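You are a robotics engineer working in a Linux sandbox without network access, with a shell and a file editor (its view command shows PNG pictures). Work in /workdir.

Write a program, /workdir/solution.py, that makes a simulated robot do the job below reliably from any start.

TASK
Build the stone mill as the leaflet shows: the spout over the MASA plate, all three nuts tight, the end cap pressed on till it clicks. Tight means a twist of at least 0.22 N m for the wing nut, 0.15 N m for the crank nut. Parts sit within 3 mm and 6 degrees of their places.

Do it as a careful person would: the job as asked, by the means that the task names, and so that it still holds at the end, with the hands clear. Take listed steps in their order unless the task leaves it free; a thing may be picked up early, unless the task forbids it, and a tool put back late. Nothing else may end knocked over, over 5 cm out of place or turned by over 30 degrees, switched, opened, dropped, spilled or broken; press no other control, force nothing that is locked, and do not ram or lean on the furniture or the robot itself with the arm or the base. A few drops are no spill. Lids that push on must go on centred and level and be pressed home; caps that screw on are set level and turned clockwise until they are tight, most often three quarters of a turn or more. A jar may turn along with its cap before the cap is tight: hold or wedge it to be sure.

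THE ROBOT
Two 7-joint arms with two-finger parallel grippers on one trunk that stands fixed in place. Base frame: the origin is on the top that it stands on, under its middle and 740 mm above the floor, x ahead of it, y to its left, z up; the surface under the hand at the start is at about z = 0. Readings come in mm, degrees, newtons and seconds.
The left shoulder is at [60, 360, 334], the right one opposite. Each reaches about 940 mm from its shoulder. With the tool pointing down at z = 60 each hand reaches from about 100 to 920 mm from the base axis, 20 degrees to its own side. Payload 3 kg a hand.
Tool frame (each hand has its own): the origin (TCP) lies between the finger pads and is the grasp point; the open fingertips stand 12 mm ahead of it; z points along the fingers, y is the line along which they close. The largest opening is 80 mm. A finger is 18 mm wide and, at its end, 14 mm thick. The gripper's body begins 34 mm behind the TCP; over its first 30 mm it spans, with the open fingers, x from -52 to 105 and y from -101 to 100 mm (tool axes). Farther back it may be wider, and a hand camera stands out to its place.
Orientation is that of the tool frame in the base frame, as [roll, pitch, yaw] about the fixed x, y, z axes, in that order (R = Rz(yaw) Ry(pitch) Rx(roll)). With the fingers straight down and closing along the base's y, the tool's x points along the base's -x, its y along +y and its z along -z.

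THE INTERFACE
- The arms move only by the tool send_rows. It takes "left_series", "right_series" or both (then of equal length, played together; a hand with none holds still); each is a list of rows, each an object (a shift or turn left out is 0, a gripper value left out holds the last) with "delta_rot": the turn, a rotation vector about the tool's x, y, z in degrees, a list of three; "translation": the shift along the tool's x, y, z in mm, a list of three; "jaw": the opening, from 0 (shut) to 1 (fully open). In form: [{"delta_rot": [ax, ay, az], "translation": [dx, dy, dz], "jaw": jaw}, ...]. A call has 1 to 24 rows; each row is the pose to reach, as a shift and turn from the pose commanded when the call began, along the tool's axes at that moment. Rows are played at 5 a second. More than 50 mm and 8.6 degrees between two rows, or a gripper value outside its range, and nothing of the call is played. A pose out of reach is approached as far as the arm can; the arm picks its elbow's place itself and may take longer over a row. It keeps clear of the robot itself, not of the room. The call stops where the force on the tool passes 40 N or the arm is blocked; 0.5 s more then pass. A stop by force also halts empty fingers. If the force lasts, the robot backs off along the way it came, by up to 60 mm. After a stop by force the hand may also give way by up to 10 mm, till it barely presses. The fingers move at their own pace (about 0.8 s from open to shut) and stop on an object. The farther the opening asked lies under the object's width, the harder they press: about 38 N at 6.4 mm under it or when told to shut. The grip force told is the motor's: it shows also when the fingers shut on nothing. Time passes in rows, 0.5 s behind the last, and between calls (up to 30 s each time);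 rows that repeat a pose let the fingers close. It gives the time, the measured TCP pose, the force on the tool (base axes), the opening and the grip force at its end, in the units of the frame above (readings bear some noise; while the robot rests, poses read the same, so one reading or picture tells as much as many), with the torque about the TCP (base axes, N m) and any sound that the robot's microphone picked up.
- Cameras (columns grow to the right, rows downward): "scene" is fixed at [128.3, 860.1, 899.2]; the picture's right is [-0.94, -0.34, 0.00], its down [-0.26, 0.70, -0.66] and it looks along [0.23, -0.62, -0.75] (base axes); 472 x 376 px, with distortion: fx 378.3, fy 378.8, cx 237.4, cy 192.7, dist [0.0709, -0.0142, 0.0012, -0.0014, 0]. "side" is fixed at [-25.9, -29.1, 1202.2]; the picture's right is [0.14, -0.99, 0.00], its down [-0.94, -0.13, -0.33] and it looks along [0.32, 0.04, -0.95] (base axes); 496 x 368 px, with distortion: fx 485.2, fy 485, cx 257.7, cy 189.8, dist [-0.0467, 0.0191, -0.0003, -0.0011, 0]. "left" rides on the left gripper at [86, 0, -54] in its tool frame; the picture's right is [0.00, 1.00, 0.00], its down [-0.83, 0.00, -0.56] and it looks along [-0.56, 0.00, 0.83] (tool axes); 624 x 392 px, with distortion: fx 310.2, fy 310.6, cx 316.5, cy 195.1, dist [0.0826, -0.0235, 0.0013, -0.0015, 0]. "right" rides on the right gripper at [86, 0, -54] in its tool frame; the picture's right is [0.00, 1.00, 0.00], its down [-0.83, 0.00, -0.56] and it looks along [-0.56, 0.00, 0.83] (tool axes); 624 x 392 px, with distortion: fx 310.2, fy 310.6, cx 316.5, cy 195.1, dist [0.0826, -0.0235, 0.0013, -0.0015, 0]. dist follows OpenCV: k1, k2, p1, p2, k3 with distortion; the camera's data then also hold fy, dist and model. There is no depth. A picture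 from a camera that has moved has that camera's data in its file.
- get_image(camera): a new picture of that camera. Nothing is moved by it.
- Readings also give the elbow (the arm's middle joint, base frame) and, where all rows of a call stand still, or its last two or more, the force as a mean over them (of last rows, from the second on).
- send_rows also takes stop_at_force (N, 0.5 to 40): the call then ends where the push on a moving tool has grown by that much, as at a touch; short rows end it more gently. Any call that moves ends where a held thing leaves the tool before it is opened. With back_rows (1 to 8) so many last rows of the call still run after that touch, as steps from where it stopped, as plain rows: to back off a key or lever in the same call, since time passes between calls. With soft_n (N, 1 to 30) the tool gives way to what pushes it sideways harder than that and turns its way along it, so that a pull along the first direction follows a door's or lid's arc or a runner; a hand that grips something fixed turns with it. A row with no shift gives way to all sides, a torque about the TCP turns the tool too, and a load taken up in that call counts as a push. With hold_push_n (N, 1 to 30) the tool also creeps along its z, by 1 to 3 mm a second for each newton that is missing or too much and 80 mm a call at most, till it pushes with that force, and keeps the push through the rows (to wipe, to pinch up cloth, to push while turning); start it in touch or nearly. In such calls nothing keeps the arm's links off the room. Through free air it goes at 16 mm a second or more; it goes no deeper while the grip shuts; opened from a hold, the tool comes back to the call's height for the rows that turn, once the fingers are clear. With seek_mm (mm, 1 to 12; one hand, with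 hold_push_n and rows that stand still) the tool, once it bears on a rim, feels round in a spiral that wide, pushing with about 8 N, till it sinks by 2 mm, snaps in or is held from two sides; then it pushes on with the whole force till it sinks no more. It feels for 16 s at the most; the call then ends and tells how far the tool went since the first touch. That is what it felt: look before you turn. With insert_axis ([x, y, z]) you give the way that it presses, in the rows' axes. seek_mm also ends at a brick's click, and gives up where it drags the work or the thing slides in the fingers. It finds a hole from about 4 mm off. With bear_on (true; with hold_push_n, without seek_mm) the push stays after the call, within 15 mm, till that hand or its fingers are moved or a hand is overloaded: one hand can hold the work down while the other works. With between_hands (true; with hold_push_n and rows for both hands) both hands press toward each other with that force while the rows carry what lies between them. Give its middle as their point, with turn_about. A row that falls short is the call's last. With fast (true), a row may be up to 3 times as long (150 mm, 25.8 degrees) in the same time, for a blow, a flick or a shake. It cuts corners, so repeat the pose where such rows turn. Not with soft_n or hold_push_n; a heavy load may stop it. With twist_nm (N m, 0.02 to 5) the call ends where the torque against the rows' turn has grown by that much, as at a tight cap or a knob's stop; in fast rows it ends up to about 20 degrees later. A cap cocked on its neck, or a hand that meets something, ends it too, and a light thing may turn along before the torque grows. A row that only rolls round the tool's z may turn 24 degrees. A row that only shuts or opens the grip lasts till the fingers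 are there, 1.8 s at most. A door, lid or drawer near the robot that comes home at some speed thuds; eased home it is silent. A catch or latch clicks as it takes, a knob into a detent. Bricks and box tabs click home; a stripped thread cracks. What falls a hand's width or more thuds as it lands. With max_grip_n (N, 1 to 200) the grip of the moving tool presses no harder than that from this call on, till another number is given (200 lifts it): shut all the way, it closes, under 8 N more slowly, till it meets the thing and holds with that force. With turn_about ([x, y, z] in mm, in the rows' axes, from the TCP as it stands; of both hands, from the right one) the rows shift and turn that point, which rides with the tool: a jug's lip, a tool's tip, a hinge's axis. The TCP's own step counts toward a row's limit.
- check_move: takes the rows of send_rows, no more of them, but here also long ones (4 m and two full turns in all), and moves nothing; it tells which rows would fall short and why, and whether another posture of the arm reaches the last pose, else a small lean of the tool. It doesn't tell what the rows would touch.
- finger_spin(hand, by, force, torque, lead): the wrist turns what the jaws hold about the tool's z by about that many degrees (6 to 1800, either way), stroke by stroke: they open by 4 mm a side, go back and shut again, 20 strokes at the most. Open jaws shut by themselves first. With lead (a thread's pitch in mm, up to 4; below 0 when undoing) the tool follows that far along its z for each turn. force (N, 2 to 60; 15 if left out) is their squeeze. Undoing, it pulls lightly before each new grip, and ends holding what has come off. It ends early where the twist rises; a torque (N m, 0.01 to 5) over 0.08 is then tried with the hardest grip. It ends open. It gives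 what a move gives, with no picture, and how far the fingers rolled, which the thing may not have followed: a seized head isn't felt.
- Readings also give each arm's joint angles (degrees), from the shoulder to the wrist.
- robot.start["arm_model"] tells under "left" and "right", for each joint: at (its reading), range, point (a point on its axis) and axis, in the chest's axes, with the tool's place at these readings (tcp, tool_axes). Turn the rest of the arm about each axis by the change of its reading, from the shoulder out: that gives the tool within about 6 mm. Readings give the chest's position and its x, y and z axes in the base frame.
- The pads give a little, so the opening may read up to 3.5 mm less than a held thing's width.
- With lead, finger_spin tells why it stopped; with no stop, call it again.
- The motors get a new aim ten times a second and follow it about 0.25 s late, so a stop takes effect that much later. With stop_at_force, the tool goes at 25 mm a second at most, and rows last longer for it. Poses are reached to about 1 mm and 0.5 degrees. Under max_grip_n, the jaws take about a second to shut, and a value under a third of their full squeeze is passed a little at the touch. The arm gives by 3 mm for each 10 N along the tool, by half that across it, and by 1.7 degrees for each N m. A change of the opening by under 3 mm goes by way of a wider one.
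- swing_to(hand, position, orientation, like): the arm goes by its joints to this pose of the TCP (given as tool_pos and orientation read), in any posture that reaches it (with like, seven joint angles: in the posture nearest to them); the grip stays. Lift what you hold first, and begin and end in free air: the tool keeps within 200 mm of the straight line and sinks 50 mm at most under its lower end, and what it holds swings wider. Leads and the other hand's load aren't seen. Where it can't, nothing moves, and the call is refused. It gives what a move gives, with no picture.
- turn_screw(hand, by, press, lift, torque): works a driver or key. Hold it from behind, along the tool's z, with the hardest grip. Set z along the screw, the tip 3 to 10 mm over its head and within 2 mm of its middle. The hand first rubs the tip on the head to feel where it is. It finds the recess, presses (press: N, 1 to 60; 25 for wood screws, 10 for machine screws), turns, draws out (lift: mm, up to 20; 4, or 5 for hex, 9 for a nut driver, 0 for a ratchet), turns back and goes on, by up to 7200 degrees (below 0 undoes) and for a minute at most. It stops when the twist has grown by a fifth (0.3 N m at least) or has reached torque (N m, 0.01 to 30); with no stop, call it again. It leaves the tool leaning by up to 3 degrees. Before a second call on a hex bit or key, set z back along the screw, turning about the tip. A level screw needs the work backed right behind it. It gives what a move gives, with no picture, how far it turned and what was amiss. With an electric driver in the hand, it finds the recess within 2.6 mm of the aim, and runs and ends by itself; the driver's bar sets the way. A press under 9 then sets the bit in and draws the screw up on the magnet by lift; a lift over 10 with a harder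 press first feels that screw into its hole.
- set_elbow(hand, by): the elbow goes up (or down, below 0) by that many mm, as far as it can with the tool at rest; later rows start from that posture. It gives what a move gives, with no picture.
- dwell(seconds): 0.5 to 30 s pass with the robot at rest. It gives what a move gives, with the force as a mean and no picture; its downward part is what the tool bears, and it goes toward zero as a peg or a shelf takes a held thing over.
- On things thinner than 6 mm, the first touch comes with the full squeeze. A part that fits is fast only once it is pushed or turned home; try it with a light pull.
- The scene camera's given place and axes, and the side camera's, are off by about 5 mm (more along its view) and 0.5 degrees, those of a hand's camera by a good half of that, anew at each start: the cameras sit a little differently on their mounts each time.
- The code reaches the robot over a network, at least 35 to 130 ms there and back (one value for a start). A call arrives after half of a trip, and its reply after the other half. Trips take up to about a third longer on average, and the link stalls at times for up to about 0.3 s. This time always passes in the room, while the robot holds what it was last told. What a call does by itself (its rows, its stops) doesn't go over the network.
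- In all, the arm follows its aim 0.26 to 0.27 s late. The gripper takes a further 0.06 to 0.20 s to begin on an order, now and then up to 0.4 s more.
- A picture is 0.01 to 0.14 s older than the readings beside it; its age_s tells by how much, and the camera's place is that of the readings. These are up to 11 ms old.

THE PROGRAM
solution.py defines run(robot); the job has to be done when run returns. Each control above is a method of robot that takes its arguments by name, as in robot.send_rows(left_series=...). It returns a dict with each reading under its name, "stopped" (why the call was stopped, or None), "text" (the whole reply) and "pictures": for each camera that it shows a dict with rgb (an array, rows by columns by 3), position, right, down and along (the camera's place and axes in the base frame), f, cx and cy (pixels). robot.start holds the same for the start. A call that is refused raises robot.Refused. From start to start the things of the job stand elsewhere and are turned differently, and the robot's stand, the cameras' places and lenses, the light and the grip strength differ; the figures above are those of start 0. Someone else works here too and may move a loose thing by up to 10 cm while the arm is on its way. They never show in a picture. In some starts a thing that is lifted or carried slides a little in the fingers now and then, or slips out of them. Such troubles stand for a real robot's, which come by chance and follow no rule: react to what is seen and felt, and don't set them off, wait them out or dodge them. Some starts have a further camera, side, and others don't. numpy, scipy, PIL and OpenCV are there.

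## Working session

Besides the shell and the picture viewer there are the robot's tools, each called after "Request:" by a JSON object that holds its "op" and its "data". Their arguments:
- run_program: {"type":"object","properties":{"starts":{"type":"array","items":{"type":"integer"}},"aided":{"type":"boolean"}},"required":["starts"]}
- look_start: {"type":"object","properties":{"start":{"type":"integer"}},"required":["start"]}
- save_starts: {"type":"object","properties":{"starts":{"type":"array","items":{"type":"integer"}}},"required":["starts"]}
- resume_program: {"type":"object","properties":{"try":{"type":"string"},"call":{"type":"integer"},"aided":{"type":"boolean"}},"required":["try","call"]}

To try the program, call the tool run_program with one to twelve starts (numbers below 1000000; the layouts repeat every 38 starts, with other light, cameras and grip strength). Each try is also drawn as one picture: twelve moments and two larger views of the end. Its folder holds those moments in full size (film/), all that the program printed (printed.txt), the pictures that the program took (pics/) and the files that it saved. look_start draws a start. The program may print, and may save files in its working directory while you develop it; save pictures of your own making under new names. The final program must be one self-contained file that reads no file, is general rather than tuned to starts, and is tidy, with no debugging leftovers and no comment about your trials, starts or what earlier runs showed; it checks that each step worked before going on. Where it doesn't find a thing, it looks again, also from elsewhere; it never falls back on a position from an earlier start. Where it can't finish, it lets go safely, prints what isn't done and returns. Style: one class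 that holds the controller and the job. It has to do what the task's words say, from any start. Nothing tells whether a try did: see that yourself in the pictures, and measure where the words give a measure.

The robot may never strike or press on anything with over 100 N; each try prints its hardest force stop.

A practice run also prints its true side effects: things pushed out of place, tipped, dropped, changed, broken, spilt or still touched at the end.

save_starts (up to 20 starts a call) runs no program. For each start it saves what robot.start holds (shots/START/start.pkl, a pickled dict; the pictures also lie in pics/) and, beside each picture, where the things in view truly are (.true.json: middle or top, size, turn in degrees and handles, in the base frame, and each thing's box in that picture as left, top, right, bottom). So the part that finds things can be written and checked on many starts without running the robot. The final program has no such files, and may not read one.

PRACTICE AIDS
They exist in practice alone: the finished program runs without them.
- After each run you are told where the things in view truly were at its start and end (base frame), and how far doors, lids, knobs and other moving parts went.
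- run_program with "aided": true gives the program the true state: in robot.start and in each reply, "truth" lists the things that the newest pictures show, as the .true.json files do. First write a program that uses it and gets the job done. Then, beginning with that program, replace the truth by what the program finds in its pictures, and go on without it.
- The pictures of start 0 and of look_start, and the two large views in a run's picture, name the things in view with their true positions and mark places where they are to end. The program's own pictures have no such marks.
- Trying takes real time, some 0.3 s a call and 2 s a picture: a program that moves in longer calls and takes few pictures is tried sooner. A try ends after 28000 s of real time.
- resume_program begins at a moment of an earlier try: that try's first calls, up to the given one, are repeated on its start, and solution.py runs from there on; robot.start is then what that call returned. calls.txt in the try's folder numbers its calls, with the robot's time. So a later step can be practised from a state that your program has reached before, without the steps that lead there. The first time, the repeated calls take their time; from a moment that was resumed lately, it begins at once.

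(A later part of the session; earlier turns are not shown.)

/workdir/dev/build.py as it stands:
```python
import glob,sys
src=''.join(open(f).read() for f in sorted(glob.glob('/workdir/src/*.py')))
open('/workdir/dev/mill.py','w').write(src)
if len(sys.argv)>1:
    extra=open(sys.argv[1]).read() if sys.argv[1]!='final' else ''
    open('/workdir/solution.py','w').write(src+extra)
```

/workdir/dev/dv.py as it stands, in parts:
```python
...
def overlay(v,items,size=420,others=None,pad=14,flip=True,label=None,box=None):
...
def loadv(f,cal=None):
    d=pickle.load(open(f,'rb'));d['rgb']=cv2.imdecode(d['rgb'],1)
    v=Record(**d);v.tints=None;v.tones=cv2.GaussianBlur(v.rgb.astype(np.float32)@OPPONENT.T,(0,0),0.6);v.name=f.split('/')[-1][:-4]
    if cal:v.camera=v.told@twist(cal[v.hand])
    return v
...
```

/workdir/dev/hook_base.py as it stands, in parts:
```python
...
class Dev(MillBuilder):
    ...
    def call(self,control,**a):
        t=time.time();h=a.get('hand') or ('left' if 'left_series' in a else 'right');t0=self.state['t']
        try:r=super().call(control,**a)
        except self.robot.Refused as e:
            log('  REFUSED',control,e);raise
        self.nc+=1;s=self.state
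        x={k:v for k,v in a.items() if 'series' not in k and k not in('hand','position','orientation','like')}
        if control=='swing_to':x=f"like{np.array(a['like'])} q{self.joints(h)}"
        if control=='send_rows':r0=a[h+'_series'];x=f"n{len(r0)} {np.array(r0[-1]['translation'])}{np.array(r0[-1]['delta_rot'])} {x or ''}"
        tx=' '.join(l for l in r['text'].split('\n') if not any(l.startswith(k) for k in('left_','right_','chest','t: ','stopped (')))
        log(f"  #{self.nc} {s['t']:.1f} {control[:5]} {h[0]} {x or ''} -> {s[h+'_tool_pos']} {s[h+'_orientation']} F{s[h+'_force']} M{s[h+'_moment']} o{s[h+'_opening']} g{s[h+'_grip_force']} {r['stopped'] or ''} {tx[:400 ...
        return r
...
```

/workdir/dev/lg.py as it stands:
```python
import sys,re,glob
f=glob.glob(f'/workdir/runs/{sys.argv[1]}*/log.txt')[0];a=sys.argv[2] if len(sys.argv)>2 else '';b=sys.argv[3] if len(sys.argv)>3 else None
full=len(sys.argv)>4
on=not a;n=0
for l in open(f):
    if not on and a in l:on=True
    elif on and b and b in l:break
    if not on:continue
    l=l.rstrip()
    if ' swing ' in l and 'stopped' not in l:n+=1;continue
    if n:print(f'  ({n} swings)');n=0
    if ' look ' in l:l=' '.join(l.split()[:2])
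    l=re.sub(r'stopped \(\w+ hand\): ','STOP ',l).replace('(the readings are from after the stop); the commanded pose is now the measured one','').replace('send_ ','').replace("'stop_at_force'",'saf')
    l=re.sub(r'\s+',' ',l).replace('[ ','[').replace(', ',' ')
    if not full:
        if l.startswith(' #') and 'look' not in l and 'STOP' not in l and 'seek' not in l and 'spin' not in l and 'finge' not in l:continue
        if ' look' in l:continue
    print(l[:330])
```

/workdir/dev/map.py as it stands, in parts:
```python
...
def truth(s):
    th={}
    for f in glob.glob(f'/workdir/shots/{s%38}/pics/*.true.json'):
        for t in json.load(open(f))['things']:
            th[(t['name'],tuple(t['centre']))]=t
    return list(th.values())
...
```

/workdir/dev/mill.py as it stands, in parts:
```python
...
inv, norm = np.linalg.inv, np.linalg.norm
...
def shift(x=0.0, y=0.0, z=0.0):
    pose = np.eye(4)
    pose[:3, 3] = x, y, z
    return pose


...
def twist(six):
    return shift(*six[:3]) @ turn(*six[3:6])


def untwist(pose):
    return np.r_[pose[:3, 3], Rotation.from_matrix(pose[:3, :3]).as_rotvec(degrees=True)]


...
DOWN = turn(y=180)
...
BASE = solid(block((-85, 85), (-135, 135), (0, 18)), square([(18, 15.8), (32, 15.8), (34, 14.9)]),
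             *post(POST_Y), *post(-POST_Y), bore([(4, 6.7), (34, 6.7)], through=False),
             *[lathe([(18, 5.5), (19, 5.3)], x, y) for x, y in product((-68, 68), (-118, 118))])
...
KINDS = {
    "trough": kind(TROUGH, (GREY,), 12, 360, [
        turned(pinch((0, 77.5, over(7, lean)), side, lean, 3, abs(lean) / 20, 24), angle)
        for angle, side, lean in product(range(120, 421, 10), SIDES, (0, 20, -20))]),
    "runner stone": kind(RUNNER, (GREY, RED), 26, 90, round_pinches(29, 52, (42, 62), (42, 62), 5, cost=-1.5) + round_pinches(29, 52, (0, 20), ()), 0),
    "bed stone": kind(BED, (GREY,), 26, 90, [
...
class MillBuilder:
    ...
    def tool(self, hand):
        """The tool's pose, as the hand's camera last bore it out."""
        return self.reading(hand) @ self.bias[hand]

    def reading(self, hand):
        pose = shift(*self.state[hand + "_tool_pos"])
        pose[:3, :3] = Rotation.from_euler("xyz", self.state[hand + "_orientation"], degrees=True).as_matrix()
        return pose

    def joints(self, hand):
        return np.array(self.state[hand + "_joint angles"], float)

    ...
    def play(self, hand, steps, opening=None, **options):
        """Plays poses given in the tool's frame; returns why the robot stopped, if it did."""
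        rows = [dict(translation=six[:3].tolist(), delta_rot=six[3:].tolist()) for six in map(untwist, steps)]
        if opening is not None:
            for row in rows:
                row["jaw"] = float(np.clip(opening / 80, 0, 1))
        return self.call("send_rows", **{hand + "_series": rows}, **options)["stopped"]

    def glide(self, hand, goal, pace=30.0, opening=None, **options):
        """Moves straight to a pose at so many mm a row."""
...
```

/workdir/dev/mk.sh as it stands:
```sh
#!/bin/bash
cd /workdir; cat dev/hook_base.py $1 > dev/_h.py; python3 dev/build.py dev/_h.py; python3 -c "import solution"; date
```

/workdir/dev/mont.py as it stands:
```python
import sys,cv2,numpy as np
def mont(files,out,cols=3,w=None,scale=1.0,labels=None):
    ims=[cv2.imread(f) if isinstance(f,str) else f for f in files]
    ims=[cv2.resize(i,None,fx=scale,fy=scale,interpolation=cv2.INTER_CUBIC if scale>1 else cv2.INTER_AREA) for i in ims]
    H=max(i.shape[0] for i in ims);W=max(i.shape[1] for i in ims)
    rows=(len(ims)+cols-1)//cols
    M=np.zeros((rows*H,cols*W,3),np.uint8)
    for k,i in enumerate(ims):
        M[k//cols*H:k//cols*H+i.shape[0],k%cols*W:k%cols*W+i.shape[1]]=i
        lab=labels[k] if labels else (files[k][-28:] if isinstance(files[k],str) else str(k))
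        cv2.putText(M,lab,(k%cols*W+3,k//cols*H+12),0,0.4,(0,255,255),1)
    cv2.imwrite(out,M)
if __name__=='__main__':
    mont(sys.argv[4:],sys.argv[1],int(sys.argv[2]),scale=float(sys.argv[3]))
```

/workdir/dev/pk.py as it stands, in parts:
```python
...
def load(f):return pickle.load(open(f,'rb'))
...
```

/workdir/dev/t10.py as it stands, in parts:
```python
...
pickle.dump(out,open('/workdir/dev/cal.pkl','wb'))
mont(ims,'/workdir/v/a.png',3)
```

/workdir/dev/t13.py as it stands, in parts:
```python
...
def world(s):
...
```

```bash
cd /workdir; cat src/e_find.py; cat dev/dv.py; cat dev/t13.py; cat dev/map.py
```

```text
# ---------------------------------------------------------------- colours, and finding things by them

GREY, RED, BRASS, HANDLE, BOARD = (-0.21, 0.34), (0.55, 0.26), (0.05, -0.5), (0.14, -0.17), (0.11, 0.14)
GLARE = (-0.24, 0.15)
CELL = 2.0
ON_TABLE = (5, 5, 0.01, 0.01, 0.01, 10)


def tints_of(view):
    """Each pixel's redness, blueness and lightness, as logarithms, compared with the table top."""
    if view.tints is None:
        red, green, blue = cv2.split(np.log(cv2.GaussianBlur(view.rgb.astype(np.float32), (0, 0), 0.7) + 4))
        tints = np.dstack([red - green, blue - green, green])
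        table = np.array([0.27, -0.45, 5.0], np.float32)
        for tolerance in (0.2, 0.1, 0.06):
            wooden = tints[(np.abs(tints[..., :2] - table[:2]) < tolerance).all(2)]
            if len(wooden) > 3000:
                table = np.median(wooden, 0)
        view.tints = tints - table
    return view.tints


def share_of(tints, colours):
    """How much of one of the colours there is in each tint, from 0 (bare table) to 1."""
    shares = []
    for a, b in colours:
        along = (tints[..., 0] * a + tints[..., 1] * b) / (a * a + b * b)
        beside = (tints[..., 0] * b - tints[..., 1] * a) / (a * a + b * b) / np.maximum(along, 0.7)
        share = np.clip(1.5 * along - 0.25, 0, 1) * np.exp(-(beside / 0.55) ** 4)
        shares.append(np.clip(tints[..., 2] / 0.12 - 1, 0, 1) * (tints[..., 0] < -0.08) if (a, b) == GLARE else share)
    return np.max(shares, 0)


def bare_table(view):
    tints = tints_of(view)
    return (np.abs(tints[..., 0] - 0.01) < 0.065) & (np.abs(tints[..., 1] + 0.02) < 0.13) & (tints[..., 2] > -0.8)


def covered(view, bodies, margin=2):
    """The pixels behind the bodies, holes and all."""
    mask = np.zeros(view.rgb.shape[:2], np.uint8)
    for shape, pose in bodies:
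        for piece in (p for p in shape.lofts if not p.hole):
            rings = [apply(inv(view.camera) @ pose, outline(piece, section, 8)[0]) for section in piece.sections]
            for points in map(np.vstack, zip(rings, rings[1:])):
                points = np.linspace(points, points.mean(0), 4)[:3].reshape(-1, 3)
                if (points[:, 2] > 10).any():
                    cv2.fillConvexPoly(mask, cv2.convexHull(project(view, points[points[:, 2] > 10]).astype(np.int32)), 1)
    return cv2.dilate(mask, np.ones((2 * margin + 1,) * 2, np.uint8)) > 0


def table_grid(xs, ys, cell=CELL):
    return np.stack(np.meshgrid(np.arange(*xs, cell), np.arange(*ys, cell), [0.0], indexing="ij"), -1)[:, :, 0]


def level_map(views, images, grid, height):
    """The mean of the views' images, laid onto a level plane, and how well each cell was seen."""
    total, weights = 0, 1e-6
    for view, image in zip(views, images):
        local = apply(inv(view.camera), grid + (0, 0, height))
        pixels = project(view, local)
        weight = in_picture(view, pixels) * (local[..., 2] > 30) * sample(view.open.astype(np.float32), pixels)
        weight = weight * (abs(view.camera[2, 3] - height) / norm(local, axis=-1)) ** 6
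        total, weights = total + weight * sample(image.astype(np.float32), pixels), weights + weight
    return (total / weights).astype(np.float32), weights


def footprint(shape, rest):
    """A filter for level maps that answers to the shape's outline from above, as it rests on the table."""
    corners = apply(rest, list(product(*zip(shape.low, shape.high))))
    half = CELL * np.ceil(norm(corners[:, :2], axis=1).max() / CELL + 5)
    grid = table_grid((-half, half + 1), (-half, half + 1))
    inside = np.any([distance(shape, apply(inv(rest), grid + (0, 0, z))) < 0.5
                     for z in np.arange(1, corners[:, 2].max(), 4)], 0)
    away = ndimage.distance_transform_edt(~inside)
    around = (away > 1) & (away < 5)
    return (inside / inside.sum() - around / around.sum()).astype(np.float32)


def likely_places(evidence, grid, shape, rest, period, count, allowed=True):
    """The poses at which the shape's footprint matches a level map best."""
    kernel = footprint(shape, rest)
    middle = (len(kernel) - 1) / 2
    yaws = np.arange(0, max(period, 1), np.clip(300 / middle, 4, 20))
    best, best_yaw = np.full(evidence.shape, -1, np.float32), np.zeros(evidence.shape, np.float32)
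    for yaw in yaws:
        turned = cv2.warpAffine(kernel, cv2.getRotationMatrix2D((middle, middle), yaw, 1), kernel.shape)
        answer = cv2.filter2D(evidence, -1, turned, borderType=cv2.BORDER_CONSTANT)
        best_yaw[answer > best] = yaw
        best = np.maximum(best, answer)
    peaks = np.argwhere((best == ndimage.maximum_filter(best, 9)) & (best > 0.1) & allowed)
    peaks = peaks[np.argsort(-best[tuple(peaks.T)])[:count]]
    return [shift(*grid[i, j]) @ turn(z=best_yaw[i, j]) @ rest for i, j in peaks]


def overlap(views, shape, pose, colours):
    """How well the shape's silhouette and the colours' patches agree, from 0 to 1."""
    both, either = 0.0, 1e-6
    for view in views:
        corners = apply(inv(view.camera) @ pose, list(product(*zip(shape.low, shape.high))))
        if corners[:, 2].min() < 20:
            continue
        low, high = project(view, corners).min(0) - 5, project(view, corners).max(0) + 5
        pixels = np.stack(np.meshgrid(*np.linspace(low, high, 36).T), -1).reshape(-1, 2)
        usable = in_picture(view, pixels) & (sample(view.open.astype(np.float32), pixels[None])[0] > 0.5)
        if usable.sum() < 100:
            continue
        inside = np.zeros(len(pixels), bool)
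        inside[usable] = ~unhidden(on_level(view, pixels[usable], -1), view.camera[:3, 3], [(shape, pose)])
        near = usable & ndimage.binary_dilation(inside.reshape(36, 36), iterations=5).ravel()
        if near.any():
            shares = share_of(sample(tints_of(view), pixels[near][None])[0], colours)
            both, either = both + np.minimum(shares, inside[near]).sum(), either + np.maximum(shares, inside[near]).sum()
    return both / (either + 20)


def fit_pose(views, shape, pose, spread, reaches=(6, 4, 2.5, 1.5), others=(), pivot=None):
    """The pose near the given one that fits the edges in the views best, and the share of edges borne out.

    spread tells how far it may shift and turn along the axes of the pivot, a level frame if left out.
    """
    for reach in (reaches, reaches[-2:]):
        frame = shift(*pose[:3, 3]) if pivot is None else pivot
        sights = [(view, *seen_edges(view, shape, inv(view.camera) @ pose,
                                     finger_bodies(view.tool, view.opening) + list(others))) for view in views]
        sights = [sight for sight in sights if len(sight[1]) > 5]
        if not sights:
            return pose, 0.0
        before, after = [inv(sight[0].camera) @ frame for sight in sights], inv(frame) @ pose
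        values, support = fit_edges(sights, lambda six: np.array(before) @ twist(six) @ after, spread, reach)
        pose = frame @ twist(values) @ after
    return pose, np.average(support, weights=[sight[3].sum() for sight in sights])


def pad_edges(opening):
    """Points, tangents and weights of the outline of both dark finger pads, in the tool's frame."""
    corners = [(9, 0, 9.1), (9, 9, 9.1), (9, 9, -6), (9, 8, -6), (-9, 8, -6), (-9, 0, -6), (-9, 0, 1)]
    lines = [line(*ends, 0.7) for k, ends in enumerate(zip(corners, corners[1:])) if k != 2]
    points, tangents = (np.vstack([part[1:-1] for part in parts]) for parts in zip(*lines))
    points[:, 1] += opening / 2
    mirror = np.array([1, -1, 1])
    return np.vstack([points, points * mirror]), np.vstack([tangents, tangents * -mirror]), np.ones(2 * len(points))


def pad_view(views):
    """One camera's views merged into a view in which only its own fingers stay sharp."""
    merged = Record(**vars(views[0]))
    merged.tones = np.mean([view.tones for view in views], 0)
    return merged


def rough_mount(view):
    """The camera's shift on its mount, to a millimetre, from where the dark pads lie in its picture."""
    points, tangents, _ = pad_edges(view.opening)
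    shifts = np.array(list(product(np.arange(-8, 8.1, 0.5), np.arange(-8, 8.1, 0.5), range(-12, 13))))
    local, normals = apply(inv(MOUNT), points), edge_pixels(view, points, tangents, inv(MOUNT))[1]
    light, contrasts = np.log(view.tones[..., 0] + 10), []
    for some in np.array_split(shifts, 10):
        pixels = project(view, local - some[:, None])
        contrasts.append(np.clip(sample(light, pixels + 2 * normals) - sample(light, pixels - 2 * normals), -0.5, 0.5).mean(1))
    return shift(*shifts[np.abs(np.concatenate(contrasts)).argmax()])


def not_bare(views, points):
    """Which points have no bare table behind them in any of the views, and whether two views saw them."""
    solid_there, seen = np.ones(points.shape[:-1], bool), np.zeros(points.shape[:-1], int)
    for view in views:
        local = apply(inv(view.camera), points)
        pixels = project(view, local)
        inside = in_picture(view, pixels) & (local[..., 2] > 30)
        solid_there &= ~(inside & (sample(view.bare, pixels) > 0.5))
        seen += inside & (sample(view.open.astype(np.float32), pixels) > 0.5)
    return solid_there, seen > 1


def large_patches(views, grid):
    """The cells in or by patches that are too large for a small part, and in which no view shows the table top."""
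    for view in views:
        view.bare = cv2.erode((bare_table(view) & view.open).astype(np.float32), np.ones((3, 3)))
    hidden = not_bare(views, grid + (0, 0, 4))[0].astype(np.uint8)
    large = cv2.morphologyEx(hidden, cv2.MORPH_OPEN, cv2.getStructuringElement(cv2.MORPH_ELLIPSE, (23, 23)))
    return cv2.dilate(large, np.ones((5, 5), np.uint8)) > 0


def best_views(views, point, count):
    """The views that show the point, nearest first."""
    showing = []
    for view in views:
        local = apply(inv(view.camera), [point])
        pixel = project(view, local)
        if local[0, 2] > 30 and in_picture(view, pixel, 8)[0] and view.open[int(pixel[0, 1]), int(pixel[0, 0])]:
            showing.append((norm(local), view))
    return [view for _, view in sorted(showing, key=lambda pair: pair[0])[:count]]
import sys;sys.path.insert(0,'/workdir/dev')
from mill import *
import mill,pickle,glob,time
from mont import mont
np.set_printoptions(precision=2,suppress=True,linewidth=170)
CAL={'left':[0.2,-0.55,-3.93,0.07,-0.1,-0.07],'right':[1.32,3.48,-2.28,0,-0.02,0.01]}
def oldview(n,run='004_start0'):
    p,_,l=pickle.load(open(f'/workdir/runs/{run}/{n}.pkl','rb'))
    h=min(('left','right'),key=lambda h:abs(norm(np.array(l[h+'_tool_pos'])-p['position'])-102))
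    v=make_view(p,l[h+'_opening']);v.camera=v.told@twist(CAL[h]);v.name=n;v.hand=h;return v
def overlay(v,items,size=420,others=None,pad=14,flip=True,label=None,box=None):
    pts=[];ws=[]
    for shape,pose in items:
        rel=inv(v.camera)@pose
        P,t,w=seen_edges(v,shape,rel,finger_bodies(v.tool,v.opening)+[o for o in items if o[1] is not pose]+(others or []))
        pts.append(project(v,apply(rel,P)));ws.append(w)
    allp=np.vstack(pts);ws=np.concatenate(ws)
    ref=pts[0] if len(pts[0]) else np.array([[0,0],[623,391]])
    if box is not None:ref=np.array(box)
    lo=ref.min(0)-pad;hi=ref.max(0)+pad;c=(lo+hi)/2;k=size/(hi-lo).max()
    s=-k if flip else k
    M=np.array([[s,0,size/2-s*c[0]],[0,s,size/2-s*c[1]]])
    im=cv2.warpAffine(np.ascontiguousarray(v.rgb[:,:,::-1]),M,(size,size),flags=cv2.INTER_CUBIC)
    for p,w in zip(allp@M[:,:2].T+M[:,2],ws):
        cv2.circle(im,(int(p[0]*16),int(p[1]*16)),12,(0,255,0) if w>.55 else (255,255,0),-1,cv2.LINE_AA,4)
    if label:cv2.putText(im,label,(3,size-6),0,.42,(255,255,255),1)
    return im
def fitpose(vs,shape,pose,spread=(5,5,.3,.05,.05,8),reaches=(6,4,2.5,1.5)):
    for _ in range(2):
        S=[(v,*seen_edges(v,shape,inv(v.camera)@pose,finger_bodies(v.tool,v.opening))) for v in vs]
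        P=lambda x:shift(*pose[:3,3]+x[:3])@turn(*x[3:6])@shift(*-pose[:3,3])@pose
        x,sup=fit_edges(S,lambda x:[inv(v.camera)@P(x) for v in vs],spread,reaches)
        pose=P(x);reaches=reaches[-2:]
    return pose,sup
def loadv(f,cal=None):
    d=pickle.load(open(f,'rb'));d['rgb']=cv2.imdecode(d['rgb'],1)
    v=Record(**d);v.tints=None;v.tones=cv2.GaussianBlur(v.rgb.astype(np.float32)@OPPONENT.T,(0,0),0.6);v.name=f.split('/')[-1][:-4]
    if cal:v.camera=v.told@twist(cal[v.hand])
    return v
def runv(run,tag='',cal=None):return [loadv(f,cal) for f in sorted(glob.glob(f'/workdir/runs/{run}*/v[0-9]*_{tag}*.pkl'))]
def side(v,c,ra,rb,k=8,g=5,a=None):
    e=v.camera[:3,3]-c;e[2]=0;e=unit(e)
    a=np.array([-e[1],e[0],0]) if a is None else np.array(a,float)
    return grid(v,c,a,(0,0,1),ra,rb,k,g)
def grid(v,o,a,b,ra,rb,k=6,g=10):
    a=np.array(a,float);b=np.array(b,float)
    i,j=np.meshgrid(ra[0]+np.arange(int((ra[1]-ra[0])*k))/k,rb[1]-np.arange(int((rb[1]-rb[0])*k))/k)
    uv=pixels_of(v,np.array(o,float)+i[...,None]*a+j[...,None]*b).astype(np.float32)
    im=cv2.remap(np.ascontiguousarray(v.rgb[:,:,::-1]),uv[...,0],uv[...,1],cv2.INTER_CUBIC);o2=im.copy()
    for x in range(int(np.ceil(ra[0]/g))*g,ra[1],g):
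        u=int(round((x-ra[0])*k));cv2.line(o2,(u,0),(u,9999),(255,255,0),1);cv2.putText(im,str(x),(u+2,24),0,.35,(255,0,0),1)
    for y in range(int(np.ceil(rb[0]/g))*g,rb[1],g):
        u=int(round((rb[1]-y)*k));cv2.line(o2,(0,u),(9999,u),(255,255,0),1);cv2.putText(im,str(y),(2,u-2),0,.35,(255,0,0),1)
    return cv2.addWeighted(im,.75,o2,.25,0)
from map import truth
TSH={'masa trough':(TROUGH,turn(z=90)@shift(14.5,0,-12)),'bed stone':(BED,shift(z=-15)),'runner stone':(RUNNER,shift(z=-22)),'feed worm':(WORM,shift(z=-25)),'corn hopper':(HOPPER,shift(z=-27)),'mill bridge':(BRIDGE,shift(z=-6)),'bearing bush':(BUSH,shift(z=-11)),'mill crank':(CRANK,turn(z=180)@shift(37.5,0,-37)),'crank grip':(GRIP,shift(z=-27.5)),'wing nut':(WING_NUT,shift(z=-10.5)),'crank nut':(CRANK_NUT,shift(z=-8)),'end cap':(CAP,shift(z=-8)),'mill spindle':(SPINDLE,turn(y=-90)@shift(z=-96))}
def tposes(s):return [(t['name'],TSH[t['name']][0],shift(*t['centre'])@turn(z=t['yaw'])@TSH[t['name']][1]) for t in truth(s) if t['name'] in TSH]
SURV={0:'007',13:'007',**{s:'008' for s in(1,3,5,6,7,8,10,15,19,26,31,37)}}
def surv(s,tag=''):return runv(f'{SURV[s]}_start{s}/',tag) if 0 else [loadv(f) for f in sorted(glob.glob(f'/workdir/runs/{SURV[s]}_start{s}/v[0-9]*_{tag}*.pkl'))]
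STAND=[(POLE,np.eye(4)),(PEDESTAL,shift(60,360)),(PEDESTAL,shift(60,-360))]
def survc(s,tag=''):
    M,P=pickle.load(open('/workdir/dev/cal.pkl','rb'))[s];vs=surv(s,tag)
    for v in vs:v.camera=v.told@M[v.hand];v.open=~covered(v,finger_bodies(v.tool,v.opening)+STAND)
    return vs,P
from dv import *
NM={'masa trough':'trough','mill spindle':'spindle','corn hopper':'hopper','mill bridge':'bridge','bearing bush':'bush','mill crank':'crank','crank grip':'grip'}
ORDER=['trough','bed stone','spindle','runner stone','feed worm','hopper','bridge','bush','first wing nut','second wing nut','crank','crank nut','grip','end cap']
def world(s):
    b=MillBuilder(Record(start=pickle.load(open(f'/workdir/shots/{s}/start.pkl','rb'))))
    T={t['name']:t for t in truth(s)};sp=T['mill spindle']['centre']
    d=T.get('narrow divider')
    if d:bx,by=d['centre'][0]-30,d['centre'][1]+506
    else:bx,by={1:(335,30),5:(335,30),17:(335,30),18:(385,80),28:(385,280),29:(385,-20),31:(385,380)}[s]
    b.base=shift(bx,by);b.wall=bx+360;b.fixtures['base']=(BASE,b.base)
    L=T.get('stone mill leaflet');b.fixtures['leaflet']=(LEAFLET,shift(*L['centre'][:2])@turn(z=L['yaw']+90) if L else shift(bx+250,by))
    b.fixtures['div']=(solid(block((-96,96),(-55,2),(0,88)),lathe([(0,102),(52,60)],190,-194),lathe([(0,90),(58,60)],-60,-179)),shift(bx+30,by-506))
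    for n,sh,P in tposes(s):
        n=NM.get(n,n)
        if n=='wing nut':n='second wing nut' if b.parts['first wing nut'].pose is not None else 'first wing nut'
        b.parts[n]=b.new_part(n);b.parts[n].pose=P
    for k,p in enumerate(b.missing()):p.pose=shift(bx-60,by+560-40*k)@p.kind.rest;print(s,'missing',p.name)
    for h in b.HANDS:b.state[h+'_joint angles']=[-65,-15,0,115,0,80,-45]
    return b
if __name__=='__main__':
  for s in map(int,sys.argv[1:]):
    b=world(s);o=[];t0=time.time()
    p=b.parts['spindle'];t=time.time();tr=b.plan_relay(p,b.seat_stations(p,b.step_for(p)));o.append(f'pre {tr.cost:.0f} {time.time()-t:.0f}s')
    if np.isfinite(tr.cost):p.pose=tr.pose
    for n in ORDER:
        if n not in b.parts:o.append(n+':none');continue
        p=b.parts[n];st=b.step_for(p);t=time.time();txt=''
        try:
            for k in range(3):
                tr=b.plan_transfer(p,st);T=tr.pose@tr.grasp.pose
                lean=np.degrees(np.arcsin(T[2,0])) if tilt_of(T@DOWN)<89 else 90*np.sign(T[2,0])
                txt+=f"{'>' if k else ''}{tr.hand[0]}{lean:.0f}{'b' if T[0,2]<-.3 and abs(lean)>40 else ''}({tr.cost:.0f})"
                p.pose=tr.pose
                if tr.final:break
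                p.relays+=1
        except Trouble as e:txt+='FAIL '+str(e)[:16];p.pose=st.poses[0]
        p.pose=raised(p.pose,-st.short);p.seated=True;o.append(f'{n.replace(" stone","").replace(" ","")[:7]} {txt}'+(f' {time.time()-t:.0f}s' if time.time()-t>8 else ''))
    print(s,b.base[:2,3].astype(int),f'{time.time()-t0:.0f}s',' | '.join(o),flush=True)
import json,glob,pickle,cv2,sys
import numpy as np
sys.path.insert(0,'dev')
from mont import mont
def truth(s):
    th={}
    for f in glob.glob(f'/workdir/shots/{s%38}/pics/*.true.json'):
        for t in json.load(open(f))['things']:
            th[(t['name'],tuple(t['centre']))]=t
    return list(th.values())
ab={'masa trough':'T','bed stone':'B','mill spindle':'S','runner stone':'R','feed worm':'worm','corn hopper':'H','mill bridge':'BR','bearing bush':'bush','mill crank':'CR','crank grip':'grip','wing nut':'wn','crank nut':'cn','end cap':'cap','stone mill leaflet':'L'}
if __name__=='__main__':
  ims=[]
  for s in range(38):
    k=0.28
    im=np.full((230,470,3),255,np.uint8)
    P=lambda p:(int((1020-p[1])*k),int((760-p[0])*k))
    for y in(360,-360): cv2.circle(im,P((60,y)),int(90*k),(150,150,150),-1)
    cv2.circle(im,P((0,0)),int(50*k),(150,150,150),-1)
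    for t in truth(s):
        sx,sy,sz=t['size']
        if t['tilt']==90: sx,sy=sz,sx
        a=np.radians(t['yaw']);R=np.array([[np.cos(a),-np.sin(a)],[np.sin(a),np.cos(a)]])
        pts=[P(R@np.array([i*sx/2,j*sy/2])+t['centre'][:2]) for i,j in((1,1),(1,-1),(-1,-1),(-1,1))]
        cv2.polylines(im,[np.array(pts)],True,(200,0,0),1)
        cv2.putText(im,ab.get(t['name'],'?'),P(t['centre']),0,0.35,(0,0,200),1)
    cv2.rectangle(im,(0,0),(469,229),(0,0,0))
    cv2.putText(im,str(s),(20,30),0,0.6,(0,0,0),2)
    ims.append(im)
  mont(ims[:20],'v/a.png',4);mont(ims[20:],'v/b.png',4)
```

```bash
cd /workdir; python3 - <<'E'
import re
s=open('dev/hook_base.py').read()
s=s.replace("for k in('left_','right_','chest','t: ','stopped (')))","for k in('left_','right_','chest','t: ','stopped (')) and 'joints allow' not in l)")
open('dev/hook_base.py','w').write(s)
E
cat > dev/h6.py <<'E'
def run(robot):
    b=Dev(robot);h='left'
    b.glide(h,shift(450,250,260)@DOWN)
    out=[]
    def go(tag,d,n=1,rep=1,hold=0,**k):
        for _ in range(rep):
            d=np.r_[d,np.zeros(6-len(d))]
            b.play(h,[twist(d*(i+1)/n) for i in range(n)]+[twist(d)]*hold,**k)
            go.cmd=go.cmd@twist(d)
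            e=untwist(inv(go.cmd)@b.reading(h));out.append((tag,e,b.joints(h)))
            print(tag,np.round(e,1).tolist(),b.joints(h).tolist(),file=F)
    F=open('exp.txt','w')
    go.cmd=b.reading(h)
    go('zero',[0,0,0],rep=4)
    for k in range(2):
        b.call('dwell',seconds=2);print('dwell',np.round(untwist(inv(go.cmd)@b.reading(h)),1).tolist(),file=F)
    go('x.3',[.3,0,0],rep=8);go('x-.3',[-.3,0,0],rep=8)
    go('y.3',[0,.3,0],rep=8);go('y-.3',[0,-.3,0],rep=8)
    go('z5',[0,0,5],rep=6);go('z-5',[0,0,-5],rep=6)
    go('z5n4',[0,0,5],n=4,rep=5);go('z-5n4h',[0,0,-5],n=4,hold=4,rep=5)
    go('z5saf',[0,0,5],n=4,rep=5,stop_at_force=5)
    go('y20',[0,20,0],n=2,rep=3);go('y-20',[0,-20,0],n=2,rep=3)
    F.close()
E
dev/mk.sh dev/h6.py
```

```text
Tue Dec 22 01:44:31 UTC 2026
```

Request:
{"op": "run_program", "data": {"starts": [1]}}

```text
start 1: the program ran to its end; ended at 78 s after 72 calls; force stops 0; side effects: none; picture: runs/014_start1/film.png
truly, at the start (base frame, mm): masa trough middle [271.0, 383.0, 12.0], turned 66.0 degrees; bed stone middle [554.0, 335.0, 15.0], turned 154.0 degrees; mill spindle middle [210.0, 45.0, 6.0], turned 95.0 degrees; runner stone middle [450.0, -271.0, 22.0], turned -108.0 degrees; feed worm middle [400.0, 226.0, 25.0], turned -128.0 degrees; corn hopper middle [293.0, -200.0, 27.0], turned 174.0 degrees; mill bridge middle [568.0, -404.0, 6.0], turned 85.0 degrees; bearing bush middle [119.0, -163.0, 11.0], turned -79.0 degrees; mill crank middle [197.0, -157.0, 37.0], turned -87.0 degrees; crank grip middle [423.0, 402.0, 28.0], turned -129.0 degrees; wing nut middle [137.0, 46.0, 11.0], turned 134.0 degrees; wing nut middle [279.0, 220.0, 11.0], turned -118.0 degrees; crank nut middle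 [123.0, -8.0, 8.0], turned -14.0 degrees; end cap middle [189.0, 197.0, 8.0], turned -177.0 degrees; stone mill leaflet middle [589.0, 26.0, 133.0], turned -90.0 degrees
truly, at the end (base frame, mm): masa trough middle [271.0, 383.0, 12.0], turned 66.0 degrees; bed stone middle [554.0, 335.0, 15.0], turned 154.0 degrees; mill spindle middle [210.0, 45.0, 6.0], turned 95.0 degrees; runner stone middle [450.0, -271.0, 22.0], turned -108.0 degrees; feed worm middle [400.0, 226.0, 25.0], turned -128.0 degrees; corn hopper middle [293.0, -200.0, 27.0], turned 174.0 degrees; mill bridge middle [568.0, -404.0, 6.0], turned 85.0 degrees; bearing bush middle [119.0, -163.0, 11.0], turned -79.0 degrees; mill crank middle [197.0, -157.0, 37.0], turned -87.0 degrees; crank grip middle [423.0, 402.0, 28.0], turned -129.0 degrees; wing nut middle [137.0, 46.0, 11.0], turned 134.0 degrees; wing nut middle [279.0, 220.0, 11.0], turned -118.0 degrees; crank nut middle [123.0, -8.0, 8.0], turned -14.0 degrees; end cap middle [189.0, 197.0, 8.0], turned -177.0 degrees; stone mill leaflet middle [589.0, 26.0, 133.0], turned -90.0 degrees
```

```bash
cd /workdir; cat runs/014_start1/exp.txt | tr -d ',' ; ls runs/014_start1
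```

```text
zero [-0.1 0.2 -0.1 0.1 0.1 0.0] [8.0 -19.2 7.9 150.3 3.5 48.9 13.2]
zero [-0.1 0.2 -0.1 0.1 0.1 0.0] [8.0 -19.2 7.9 150.3 3.4 48.9 13.2]
zero [-0.1 0.2 -0.1 0.1 0.1 0.0] [8.0 -19.2 7.9 150.3 3.4 48.9 13.2]
zero [-0.1 0.2 -0.1 0.1 0.1 0.0] [8.0 -19.2 7.9 150.3 3.4 48.9 13.2]
dwell [-0.1 0.2 -0.1 0.1 0.1 0.0]
dwell [-0.1 0.2 -0.1 0.1 0.1 0.0]
x.3 [-0.4 0.2 -0.1 0.1 0.1 0.0] [8.0 -19.2 7.9 150.3 3.4 48.9 13.2]
x.3 [0.0 0.5 1.0 0.1 0.1 0.0] [8.0 -19.3 7.9 150.5 3.5 48.7 13.2]
x.3 [1.1 0.3 1.0 0.1 0.1 0.0] [8.1 -19.5 7.9 150.7 3.5 48.7 13.2]
x.3 [0.8 0.3 1.0 0.1 0.1 0.0] [8.1 -19.5 7.9 150.7 3.5 48.7 13.2]
x.3 [0.1 1.1 0.9 0.1 0.1 0.0] [8.0 -19.5 7.9 150.7 3.5 48.7 13.1]
x.3 [0.8 1.5 1.1 0.1 0.1 0.0] [8.0 -19.7 7.8 150.9 3.5 48.7 13.1]
x.3 [0.4 1.5 1.1 0.1 0.1 0.0] [8.0 -19.7 7.8 150.8 3.5 48.7 13.1]
x.3 [0.2 1.5 1.1 0.1 0.1 0.0] [8.0 -19.7 7.8 150.9 3.5 48.7 13.1]
x-.3 [0.6 1.1 1.5 0.1 0.1 0.0] [8.0 -19.6 7.9 150.9 3.5 48.6 13.1]
x-.3 [-0.2 0.9 1.2 0.1 0.1 0.0] [8.0 -19.4 7.9 150.7 3.5 48.6 13.2]
x-.3 [0.1 0.9 1.3 0.1 0.1 0.0] [8.0 -19.4 7.9 150.7 3.5 48.6 13.2]
x-.3 [0.4 0.9 1.3 0.1 0.1 0.0] [8.0 -19.4 7.9 150.7 3.5 48.6 13.2]
x-.3 [-0.1 0.4 1.3 0.1 0.1 0.0] [8.0 -19.2 7.9 150.5 3.5 48.6 13.2]
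x-.3 [0.3 0.4 1.3 0.1 0.1 0.0] [8.0 -19.2 7.9 150.5 3.5 48.6 13.2]
x-.3 [0.6 0.4 1.3 0.1 0.1 0.0] [8.0 -19.2 7.9 150.5 3.5 48.6 13.2]
x-.3 [0.9 0.4 1.3 0.1 0.1 0.0] [8.0 -19.2 7.9 150.5 3.5 48.6 13.2]
y.3 [0.3 1.1 1.3 0.1 0.1 0.0] [8.0 -19.2 7.8 150.5 3.4 48.6 13.1]
y.3 [0.4 0.8 1.4 0.1 0.1 0.0] [8.0 -19.2 7.8 150.5 3.4 48.6 13.1]
y.3 [0.4 0.5 1.4 0.1 0.1 0.0] [8.0 -19.2 7.8 150.5 3.4 48.6 13.1]
y.3 [-0.1 0.9 0.4 0.1 0.1 0.0] [7.9 -19.3 7.7 150.4 3.4 48.7 13.0]
y.3 [0.0 0.6 0.5 0.1 0.1 0.0] [7.9 -19.3 7.7 150.4 3.4 48.7 13.0]
y.3 [0.8 1.0 1.7 0.1 0.1 0.0] [7.9 -19.3 7.7 150.7 3.4 48.6 12.9]
y.3 [0.5 1.4 1.4 0.1 0.1 0.0] [7.8 -19.3 7.7 150.6 3.4 48.6 12.8]
y.3 [0.6 1.1 1.5 0.1 0.1 0.0] [7.8 -19.3 7.7 150.7 3.4 48.6 12.8]
y-.3 [0.6 1.3 1.5 0.1 0.1 0.0] [7.8 -19.3 7.7 150.7 3.4 48.6 12.8]
y-.3 [0.7 0.8 1.4 0.1 0.1 0.0] [7.9 -19.3 7.7 150.7 3.4 48.6 12.9]
y-.3 [0.7 1.1 1.4 0.1 0.1 0.0] [7.9 -19.3 7.7 150.7 3.4 48.6 12.9]
y-.3 [0.7 1.4 1.4 0.1 0.1 0.0] [7.9 -19.3 7.7 150.7 3.4 48.6 12.9]
y-.3 [-0.4 1.3 0.5 0.1 0.1 0.0] [7.9 -19.3 7.8 150.4 3.4 48.7 13.0]
y-.3 [-0.3 1.6 0.7 0.1 0.1 0.0] [7.9 -19.3 7.7 150.4 3.4 48.7 13.0]
y-.3 [-0.3 1.9 0.6 0.1 0.1 0.0] [7.9 -19.3 7.7 150.4 3.4 48.7 13.0]
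y-.3 [-0.3 2.2 0.6 0.1 0.1 0.0] [7.9 -19.3 7.7 150.4 3.4 48.7 13.0]
z5 [-0.2 2.3 2.3 0.1 0.1 0.0] [7.9 -18.5 7.8 150.9 3.4 47.6 13.0]
z5 [1.0 1.6 1.4 0.1 0.1 0.0] [7.9 -18.3 7.9 151.4 3.4 46.8 13.1]
z5 [0.8 1.6 1.6 0.1 0.1 0.0] [7.9 -17.7 8.0 151.6 3.4 45.9 13.2]
z5 [0.6 0.1 1.1 0.1 0.1 0.0] [7.9 -17.1 8.1 151.9 3.4 45.1 13.3]
z5 [1.2 0.3 1.7 0.1 0.2 0.0] [7.9 -16.4 8.2 152.2 3.3 44.2 13.4]
z5 [1.1 0.2 1.7 0.1 0.1 0.0] [7.9 -15.9 8.2 152.5 3.3 43.2 13.4]
z-5 [0.3 0.4 1.2 0.1 0.1 0.0] [7.9 -16.4 8.2 152.1 3.3 44.2 13.4]
z-5 [0.3 0.3 1.3 0.1 -0.0 0.0] [7.9 -17.0 8.1 151.8 3.3 45.0 13.3]
z-5 [0.7 0.6 1.7 0.1 0.1 0.0] [8.0 -17.6 8.1 151.6 3.4 45.9 13.3]
z-5 [0.0 0.1 2.5 0.1 0.1 0.0] [8.0 -17.9 8.0 151.2 3.4 46.6 13.3]
z-5 [0.2 -0.3 2.1 0.1 0.1 0.0] [8.0 -18.6 8.0 150.9 3.4 47.6 13.3]
z-5 [-0.8 -0.4 1.7 0.1 0.1 0.0] [8.0 -19.0 8.0 150.3 3.5 48.5 13.3]
z5n4 [-0.8 -0.6 1.2 0.1 0.1 0.0] [8.0 -18.4 8.0 150.6 3.4 47.7 13.3]
z5n4 [-0.1 0.9 2.2 0.1 0.1 0.0] [7.9 -17.9 8.0 151.2 3.4 46.7 13.2]
z5n4 [-0.8 1.8 2.4 0.1 0.1 0.0] [7.8 -17.3 8.0 151.5 3.3 45.8 13.1]
z5n4 [1.2 1.1 2.4 0.1 0.1 0.0] [7.9 -17.0 8.1 152.1 3.4 44.9 13.3]
z5n4 [0.3 1.5 1.3 0.1 0.1 0.0] [7.8 -16.4 8.1 152.1 3.3 44.2 13.2]
z-5n4h [-0.1 0.3 2.2 0.1 0.1 0.0] [7.9 -16.8 8.1 151.8 3.3 44.9 13.3]
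z-5n4h [-0.3 1.3 0.5 0.1 0.1 0.0] [7.9 -17.6 8.0 151.4 3.3 46.1 13.2]
z-5n4h [-0.4 1.7 2.4 0.1 0.1 0.0] [7.9 -17.9 7.9 151.2 3.3 46.7 13.1]
z-5n4h [0.5 0.8 0.1 0.1 0.1 0.0] [7.9 -18.8 7.9 150.8 3.4 48.0 13.1]
z-5n4h [1.2 1.5 0.2 0.1 0.1 0.0] [8.0 -19.5 7.9 150.6 3.5 48.8 13.1]
z5saf [0.3 1.2 1.5 0.1 0.1 0.0] [7.9 -18.7 7.9 150.9 3.4 47.7 13.1]
z5saf [0.0 1.1 1.9 0.1 0.1 0.0] [7.9 -18.0 8.0 151.2 3.4 46.8 13.1]
z5saf [0.5 -0.0 1.4 0.1 0.1 0.0] [8.0 -17.6 8.1 151.5 3.4 46.0 13.3]
z5saf [0.4 -0.1 0.3 0.1 0.1 0.0] [7.9 -17.1 8.2 151.7 3.4 45.2 13.4]
z5saf [0.9 0.2 1.2 0.1 0.1 0.0] [7.9 -16.5 8.2 152.2 3.3 44.2 13.4]
y20 [0.3 0.7 1.8 0.2 0.1 0.0] [6.7 -17.2 6.5 153.0 2.8 44.0 10.9]
y20 [0.1 0.2 0.9 0.1 0.1 0.0] [5.6 -18.0 4.9 153.6 2.2 44.3 8.6]
y20 [-0.5 1.2 1.0 0.2 0.1 0.0] [4.3 -18.4 3.1 154.1 1.5 44.3 6.1]
y-20 [0.5 0.7 0.9 -0.0 0.1 0.0] [5.5 -18.0 4.9 153.7 2.1 44.3 8.7]
y-20 [1.2 1.0 -0.1 0.1 0.1 0.0] [6.7 -17.6 6.5 153.1 2.8 44.4 11.0]
y-20 [1.0 0.8 1.1 0.1 0.1 0.0] [7.8 -16.5 8.2 152.2 3.3 44.2 13.4]
calls.txt
exp.txt
film
film.png
log.txt
pics
printed.txt
solution.py
```

```bash
cd /workdir; python3 - <<'E'
s=open('dev/lg.py').read()
s=s.replace("    l=re.sub(r'\\s+',' ',l)","    l=re.sub(r'(left|right)? ?joints allow.*?\\]','',l)\n    l=re.sub(r'\\s+',' ',l)")
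open('dev/lg.py','w').write(s)
E
grep -m1 '#150 ' runs/013_start1/log.txt; python3 dev/lg.py 013_start1 "PART trough" "PART bed" full | cut -c1-230 | grep -v "n1 \[" | head -60
```

```text
  #150 358.6 send_ r n4 [0. 0. 0.][0. 0. 0.] {'hold_push_n': 10, 'seek_mm': 3, 'insert_axis': [-0.01883424776076203, 0.031444921549473204, 0.9993280182302667]} -> [274.1, 77.2, 44.4] [179.5, 0.4, -125.8] F[-1.5, 2.6, 5.6] M[-0.18, 0.08, 0.11] o2.6 g23.5  right joints allow a turn about the tool's z of: [150.0, -260.0] the right tool went since the first touch: [-1.0, -3.5, -0.9]
PART trough
 plan trough right True 1.35 [-59.37 49.82 19.0 0.0 -0.0 50.0]
  (10 swings)
 REFUSED swing_to it found no way there; nothing moved
 #118 291.9 r n24 [-100.3 -48.7 60.4][2.9 5.8 -34.8] -> [340.6 282.2 106.9] [178.8 3.2 7.4] F[-1.6 -0.4 -0.3] M[0.05 -0.02 -0.01] o27.0 g0.1 
 REFUSED swing_to it found no way there; nothing moved
 #119 295.5 r n12 [-40.8 -43.4 28.8][0.8 3.2 -17.8] -> [291.8 320.8 80.0] [-179.9 -0.1 25.5] F[0.1 -0.2 0.4] M[-0.01 0.01 -0.02] o27.0 g0.1 
#120 look
 hover fit [0.35 4.09 0.0 -0.0 -0.0 3.24] 0.4
 #122 300.5 r n8 [0.5 0.1 59.8][0.2 0.4 -0.1] {saf: 6} -> [297.4 320.3 18.9] [-179.9 -0.1 28.6] F[-0.5 -0.2 -0.7] M[-0.01 0.01 0.01] o27.0 g0.1 
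#128 look
 closed fit [-1.39 -1.98 -0.0 0.0 0.0 -2.21] 0.27 2.6 3
 grasp [-0.83 -0.47 1.37 -0.07 -0.09 2.39] [0.01 -0.14 -0.47 -0.48 -0.49 0.0]
 #129 307.5 r n6 [0.1 -0.1 -60. ][-0. -0. -0.] -> [295.5 320.2 78.5] [179.8 0.0 28.8] F[-0.4 0.0 -1.2] M[-0.13 -0.04 -0.01] o2.6 g24.0 
  (7 swings)
#137 look
 drift [-0.12 -0.11 -0.03 0.0 0.01 -0.0] [0.72]
 slid [0.48 0.05 0.1 -0.11 -1.33 -0.06] 0.15 0.4
#143 look
 drift [-0.16 -0.04 0.03 0.01 0.01 0.0] [0.65]
 slid [-0.29 -0.11 1.48 -1.0 0.48 0.02] 0.24 0.4
 #149 341.0 r n11 [-0. 0.6 21.9][0.2 0.1 0.1] {saf: 6} -> [274.8 81.6 52.1] [-178.2 -1.1 -127.6] F[-0.6 0.5 1.7] M[-0.14 -0.07 0.03] o2.6 g24.1 stopped in row 7 (right hand): the force on the tool changed by as much as was asked; 
 left 12.78
 #150 358.6 r n4 [0. 0. 0.][0. 0. 0.] {'hold_push_n': 10 'seek_mm': 3 'insert_axis': [-0.01883424776076203 0.031444921549473204 0.9993280182302667]} -> [274.1 77.2 44.4] [179.5 0.4 -125.8] F[-1.5 2.6 5.6] M[-0.18 0.08 0.11] o2.6 g
 #151 359.6 r n4 [-2.9 0.7 6.2][1.7 1.4 1.9] {saf: 6} -> [273.8 77.4 44.3] [179.8 0.1 -125.9] F[-1.0 3.8 -1.6] M[0.13 -0.11 0.09] o2.6 g24.2 stopped in row 2 (right hand): the force on the tool changed by as much as was asked; the
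 left 2.18
 #152 370.5 r n4 [0. 0. 0.][0. 0. 0.] {'hold_push_n': 10 'seek_mm': 3 'insert_axis': [0.0021155823762739573 -0.0034465761441528305 0.9999918226786111]} -> [276.1 80.3 43.9] [-179.8 -0.6 -128.1] F[0.7 0.1 -1.1] M[0.02 0.01 0.01] o2
 #153 371.6 r n3 [0.7 0.5 5.7][1. 0.3 -0.4] {saf: 6} -> [276.1 80.3 44.0] [-179.5 -0.5 -128.1] F[0.5 -0.1 -2.1] M[0.04 0.06 -0.03] o2.5 g23.6 stopped in row 3 (right hand): the force on the tool changed by as much as was asked; th
 left 2.87
 #154 388.6 r n4 [0. 0. 0.][0. 0. 0.] {'hold_push_n': 10 'seek_mm': 3 'insert_axis': [-0.00835869131561722 0.008768225406667952 0.999926622559229]} -> [274.4 77.5 43.2] [-179.3 -1.1 -125.3] F[-8.9 -0.5 6.9] M[0.17 -0.03 -0.32] o2.
 #155 389.7 r n3 [-2.6 0.9 5. ][0.4 -0.1 2.4] {saf: 6} -> [274.5 77.6 43.2] [-179.3 -1.1 -125.7] F[-3.3 1.5 1.0] M[0.01 0.13 -0.07] o2.6 g24.3 stopped in row 2 (right hand): the force on the tool changed by as much as was asked; t
 left 2.38
 #156 406.7 r n4 [0. 0. 0.][0. 0. 0.] {'hold_push_n': 10 'seek_mm': 3 'insert_axis': [-0.01883034600238065 0.012254719178605452 0.9997475881077599]} -> [273.2 76.5 42.7] [-179.2 1.2 -124.1] F[-11.7 5.3 4.8] M[0.18 0.02 -0.34] o2.6
 seated at [1.38 1.14 19.88 1.97 -0.96 3.59]
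 #158 409.3 r n3 [-0.6 -0.4 -30. ][-0. -0. -0.] -> [277.3 73.8 68.8] [-178.8 0.9 -123.8] F[0.3 -0.5 0.0] M[-0.01 -0.02 0.0] o26.6 g0.1 
#159 look
 drift [-0.27 -0.24 -0.06 0.03 0.02 -0.0] [0.66 0.15]
 lies at [-0.2 1.23 19.36 2.08 -1.33 3.64] 0.4
CHECKPOINT trough 159
```

```bash
cd /workdir; ls runs/013_start1 | tr '\n' ' '; cat > dev/ov.py <<'E'
from dv import *
def shapeof(n):return KINDS[n if n in KINDS else n.split(' ',1)[1]].shape
def show(v,names=None,size=500,full=False,pad=14):
    items=[]
    for h,l in v.load.items():
        if l and h==v.hand:items.append((l[0],shapeof(l[0]),v.tool@l[1]))
    held=[l[0] for l in v.load.values() if l]
    for n,(P,s) in v.world.items():
        if P is not None and n not in held and (s or (names and n in names)):items.append((n,shapeof(n),P))
    items.append(('base',BASE,v.base))
    if names:items.sort(key=lambda i:i[0] not in names)
    if full:
        im=cv2.resize(np.ascontiguousarray(v.rgb[::-1,::-1,::-1]),None,fx=size/624,fy=size/624,interpolation=cv2.INTER_AREA if size<624 else cv2.INTER_CUBIC)
        cv2.putText(im,v.name[:28],(3,12),0,.42,(255,0,0),1);return im
    return overlay(v,[i[1:] for i in items],size,label=v.name[:30],pad=pad)
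def V(run,n):return loadv(glob.glob(f'/workdir/runs/{run}/v{n:03d}_*.pkl')[0])
if __name__=='__main__':
    run=sys.argv[1];ims=[]
    full='full' in sys.argv;size=next((int(a[2:]) for a in sys.argv if a.startswith('s=')),500);cols=next((int(a[2:]) for a in sys.argv if a.startswith('c=')),3)
    for a in sys.argv[2:]:
        if a[0].isdigit():
            n,*names=a.split(':');ims.append(show(V(run,int(n)),names,size,full))
    mont(ims,'/workdir/v/a.png',cols)
E
cd dev; python3 ov.py 013_start1 120:trough 128:trough 143 159:trough s=600 c=2; python3 -c "
from map import truth
print(truth(1)[:3])"
```

```text
calls.txt ck_bedstone.pkl ck_room.pkl ck_runnerstone.pkl ck_spindle.pkl ck_survey.pkl ck_trough.pkl film film.png log.txt pics printed.txt solution.py v004_-look_from_above.pkl v006_-look_from_above.pkl v008_-look_from_above.pkl v011_-look_from_above.pkl v013_-look_from_above.pkl v018_-look_from_above.pkl v020_-look_from_above.pkl v022_-look_from_above.pkl v024_-look_from_above.pkl v026_-look_from_above.pkl v028_-look_from_above.pkl v032_grip-look_from_above.pkl v034_trough-look_from_above.pkl v037_bedstone-look_from_above.pkl v040_feedworm-look_from_above.pkl v043_secondwingnut-look_from_above.pkl v047_endcap-look_from_above.pkl v050_spindle-look_from_above.pkl v052_firstwingnut-look_from_above.pkl v054_cranknut-look_from_above.pkl v056_crank-look_from_above.pkl v058_bush-look_from_above.pkl v063_hopper-look_from_above.pkl v069_runnerstone-look_from_above.pkl v072_bridge-look_from_above.pkl v082_room-pick.pkl v090_room-pick.pkl v101_room-put_down.pkl v106_room-put_down.pkl v120_trough-pick.pkl v128_trough-pick.pkl v137_trough-seat.pkl v143_trough-seat.pkl v159_trough-finish.pkl v168_bedstone-pick.pkl v176_bedstone-pick.pkl v184_bedstone-seat.pkl v190_bedstone-seat.pkl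 v203_bedstone-finish.pkl v211_spindle-pick.pkl v219_spindle-pick.pkl v228_spindle-seat.pkl v234_spindle-seat.pkl v245_spindle-finish.pkl v251_runnerstone-pick.pkl v259_runnerstone-pick.pkl v264_runnerstone-seat.pkl v270_runnerstone-seat.pkl v288_runnerstone-finish.pkl [{'name': 'masa trough', 'centre': [271.0, 383.0, 12.0], 'size': [158.0, 187.0, 24.0], 'yaw': 66.0, 'tilt': 0, 'foot_top_z': [0.0, 24.0]}, {'name': 'bed stone', 'centre': [554.0, 335.0, 15.0], 'size': [109.0, 109.0, 30.0], 'yaw': 154.0, 'tilt': 0, 'foot_top_z': [0.0, 30.0], 'box': [290, 73, 386, 171]}, {'name': 'mill spindle', 'centre': [210.0, 45.0, 6.0], 'size': [12.0, 12.0, 190.0], 'yaw': 95.0, 'tilt': 90, 'foot_top_z': [0.0, 12.0]}]
```

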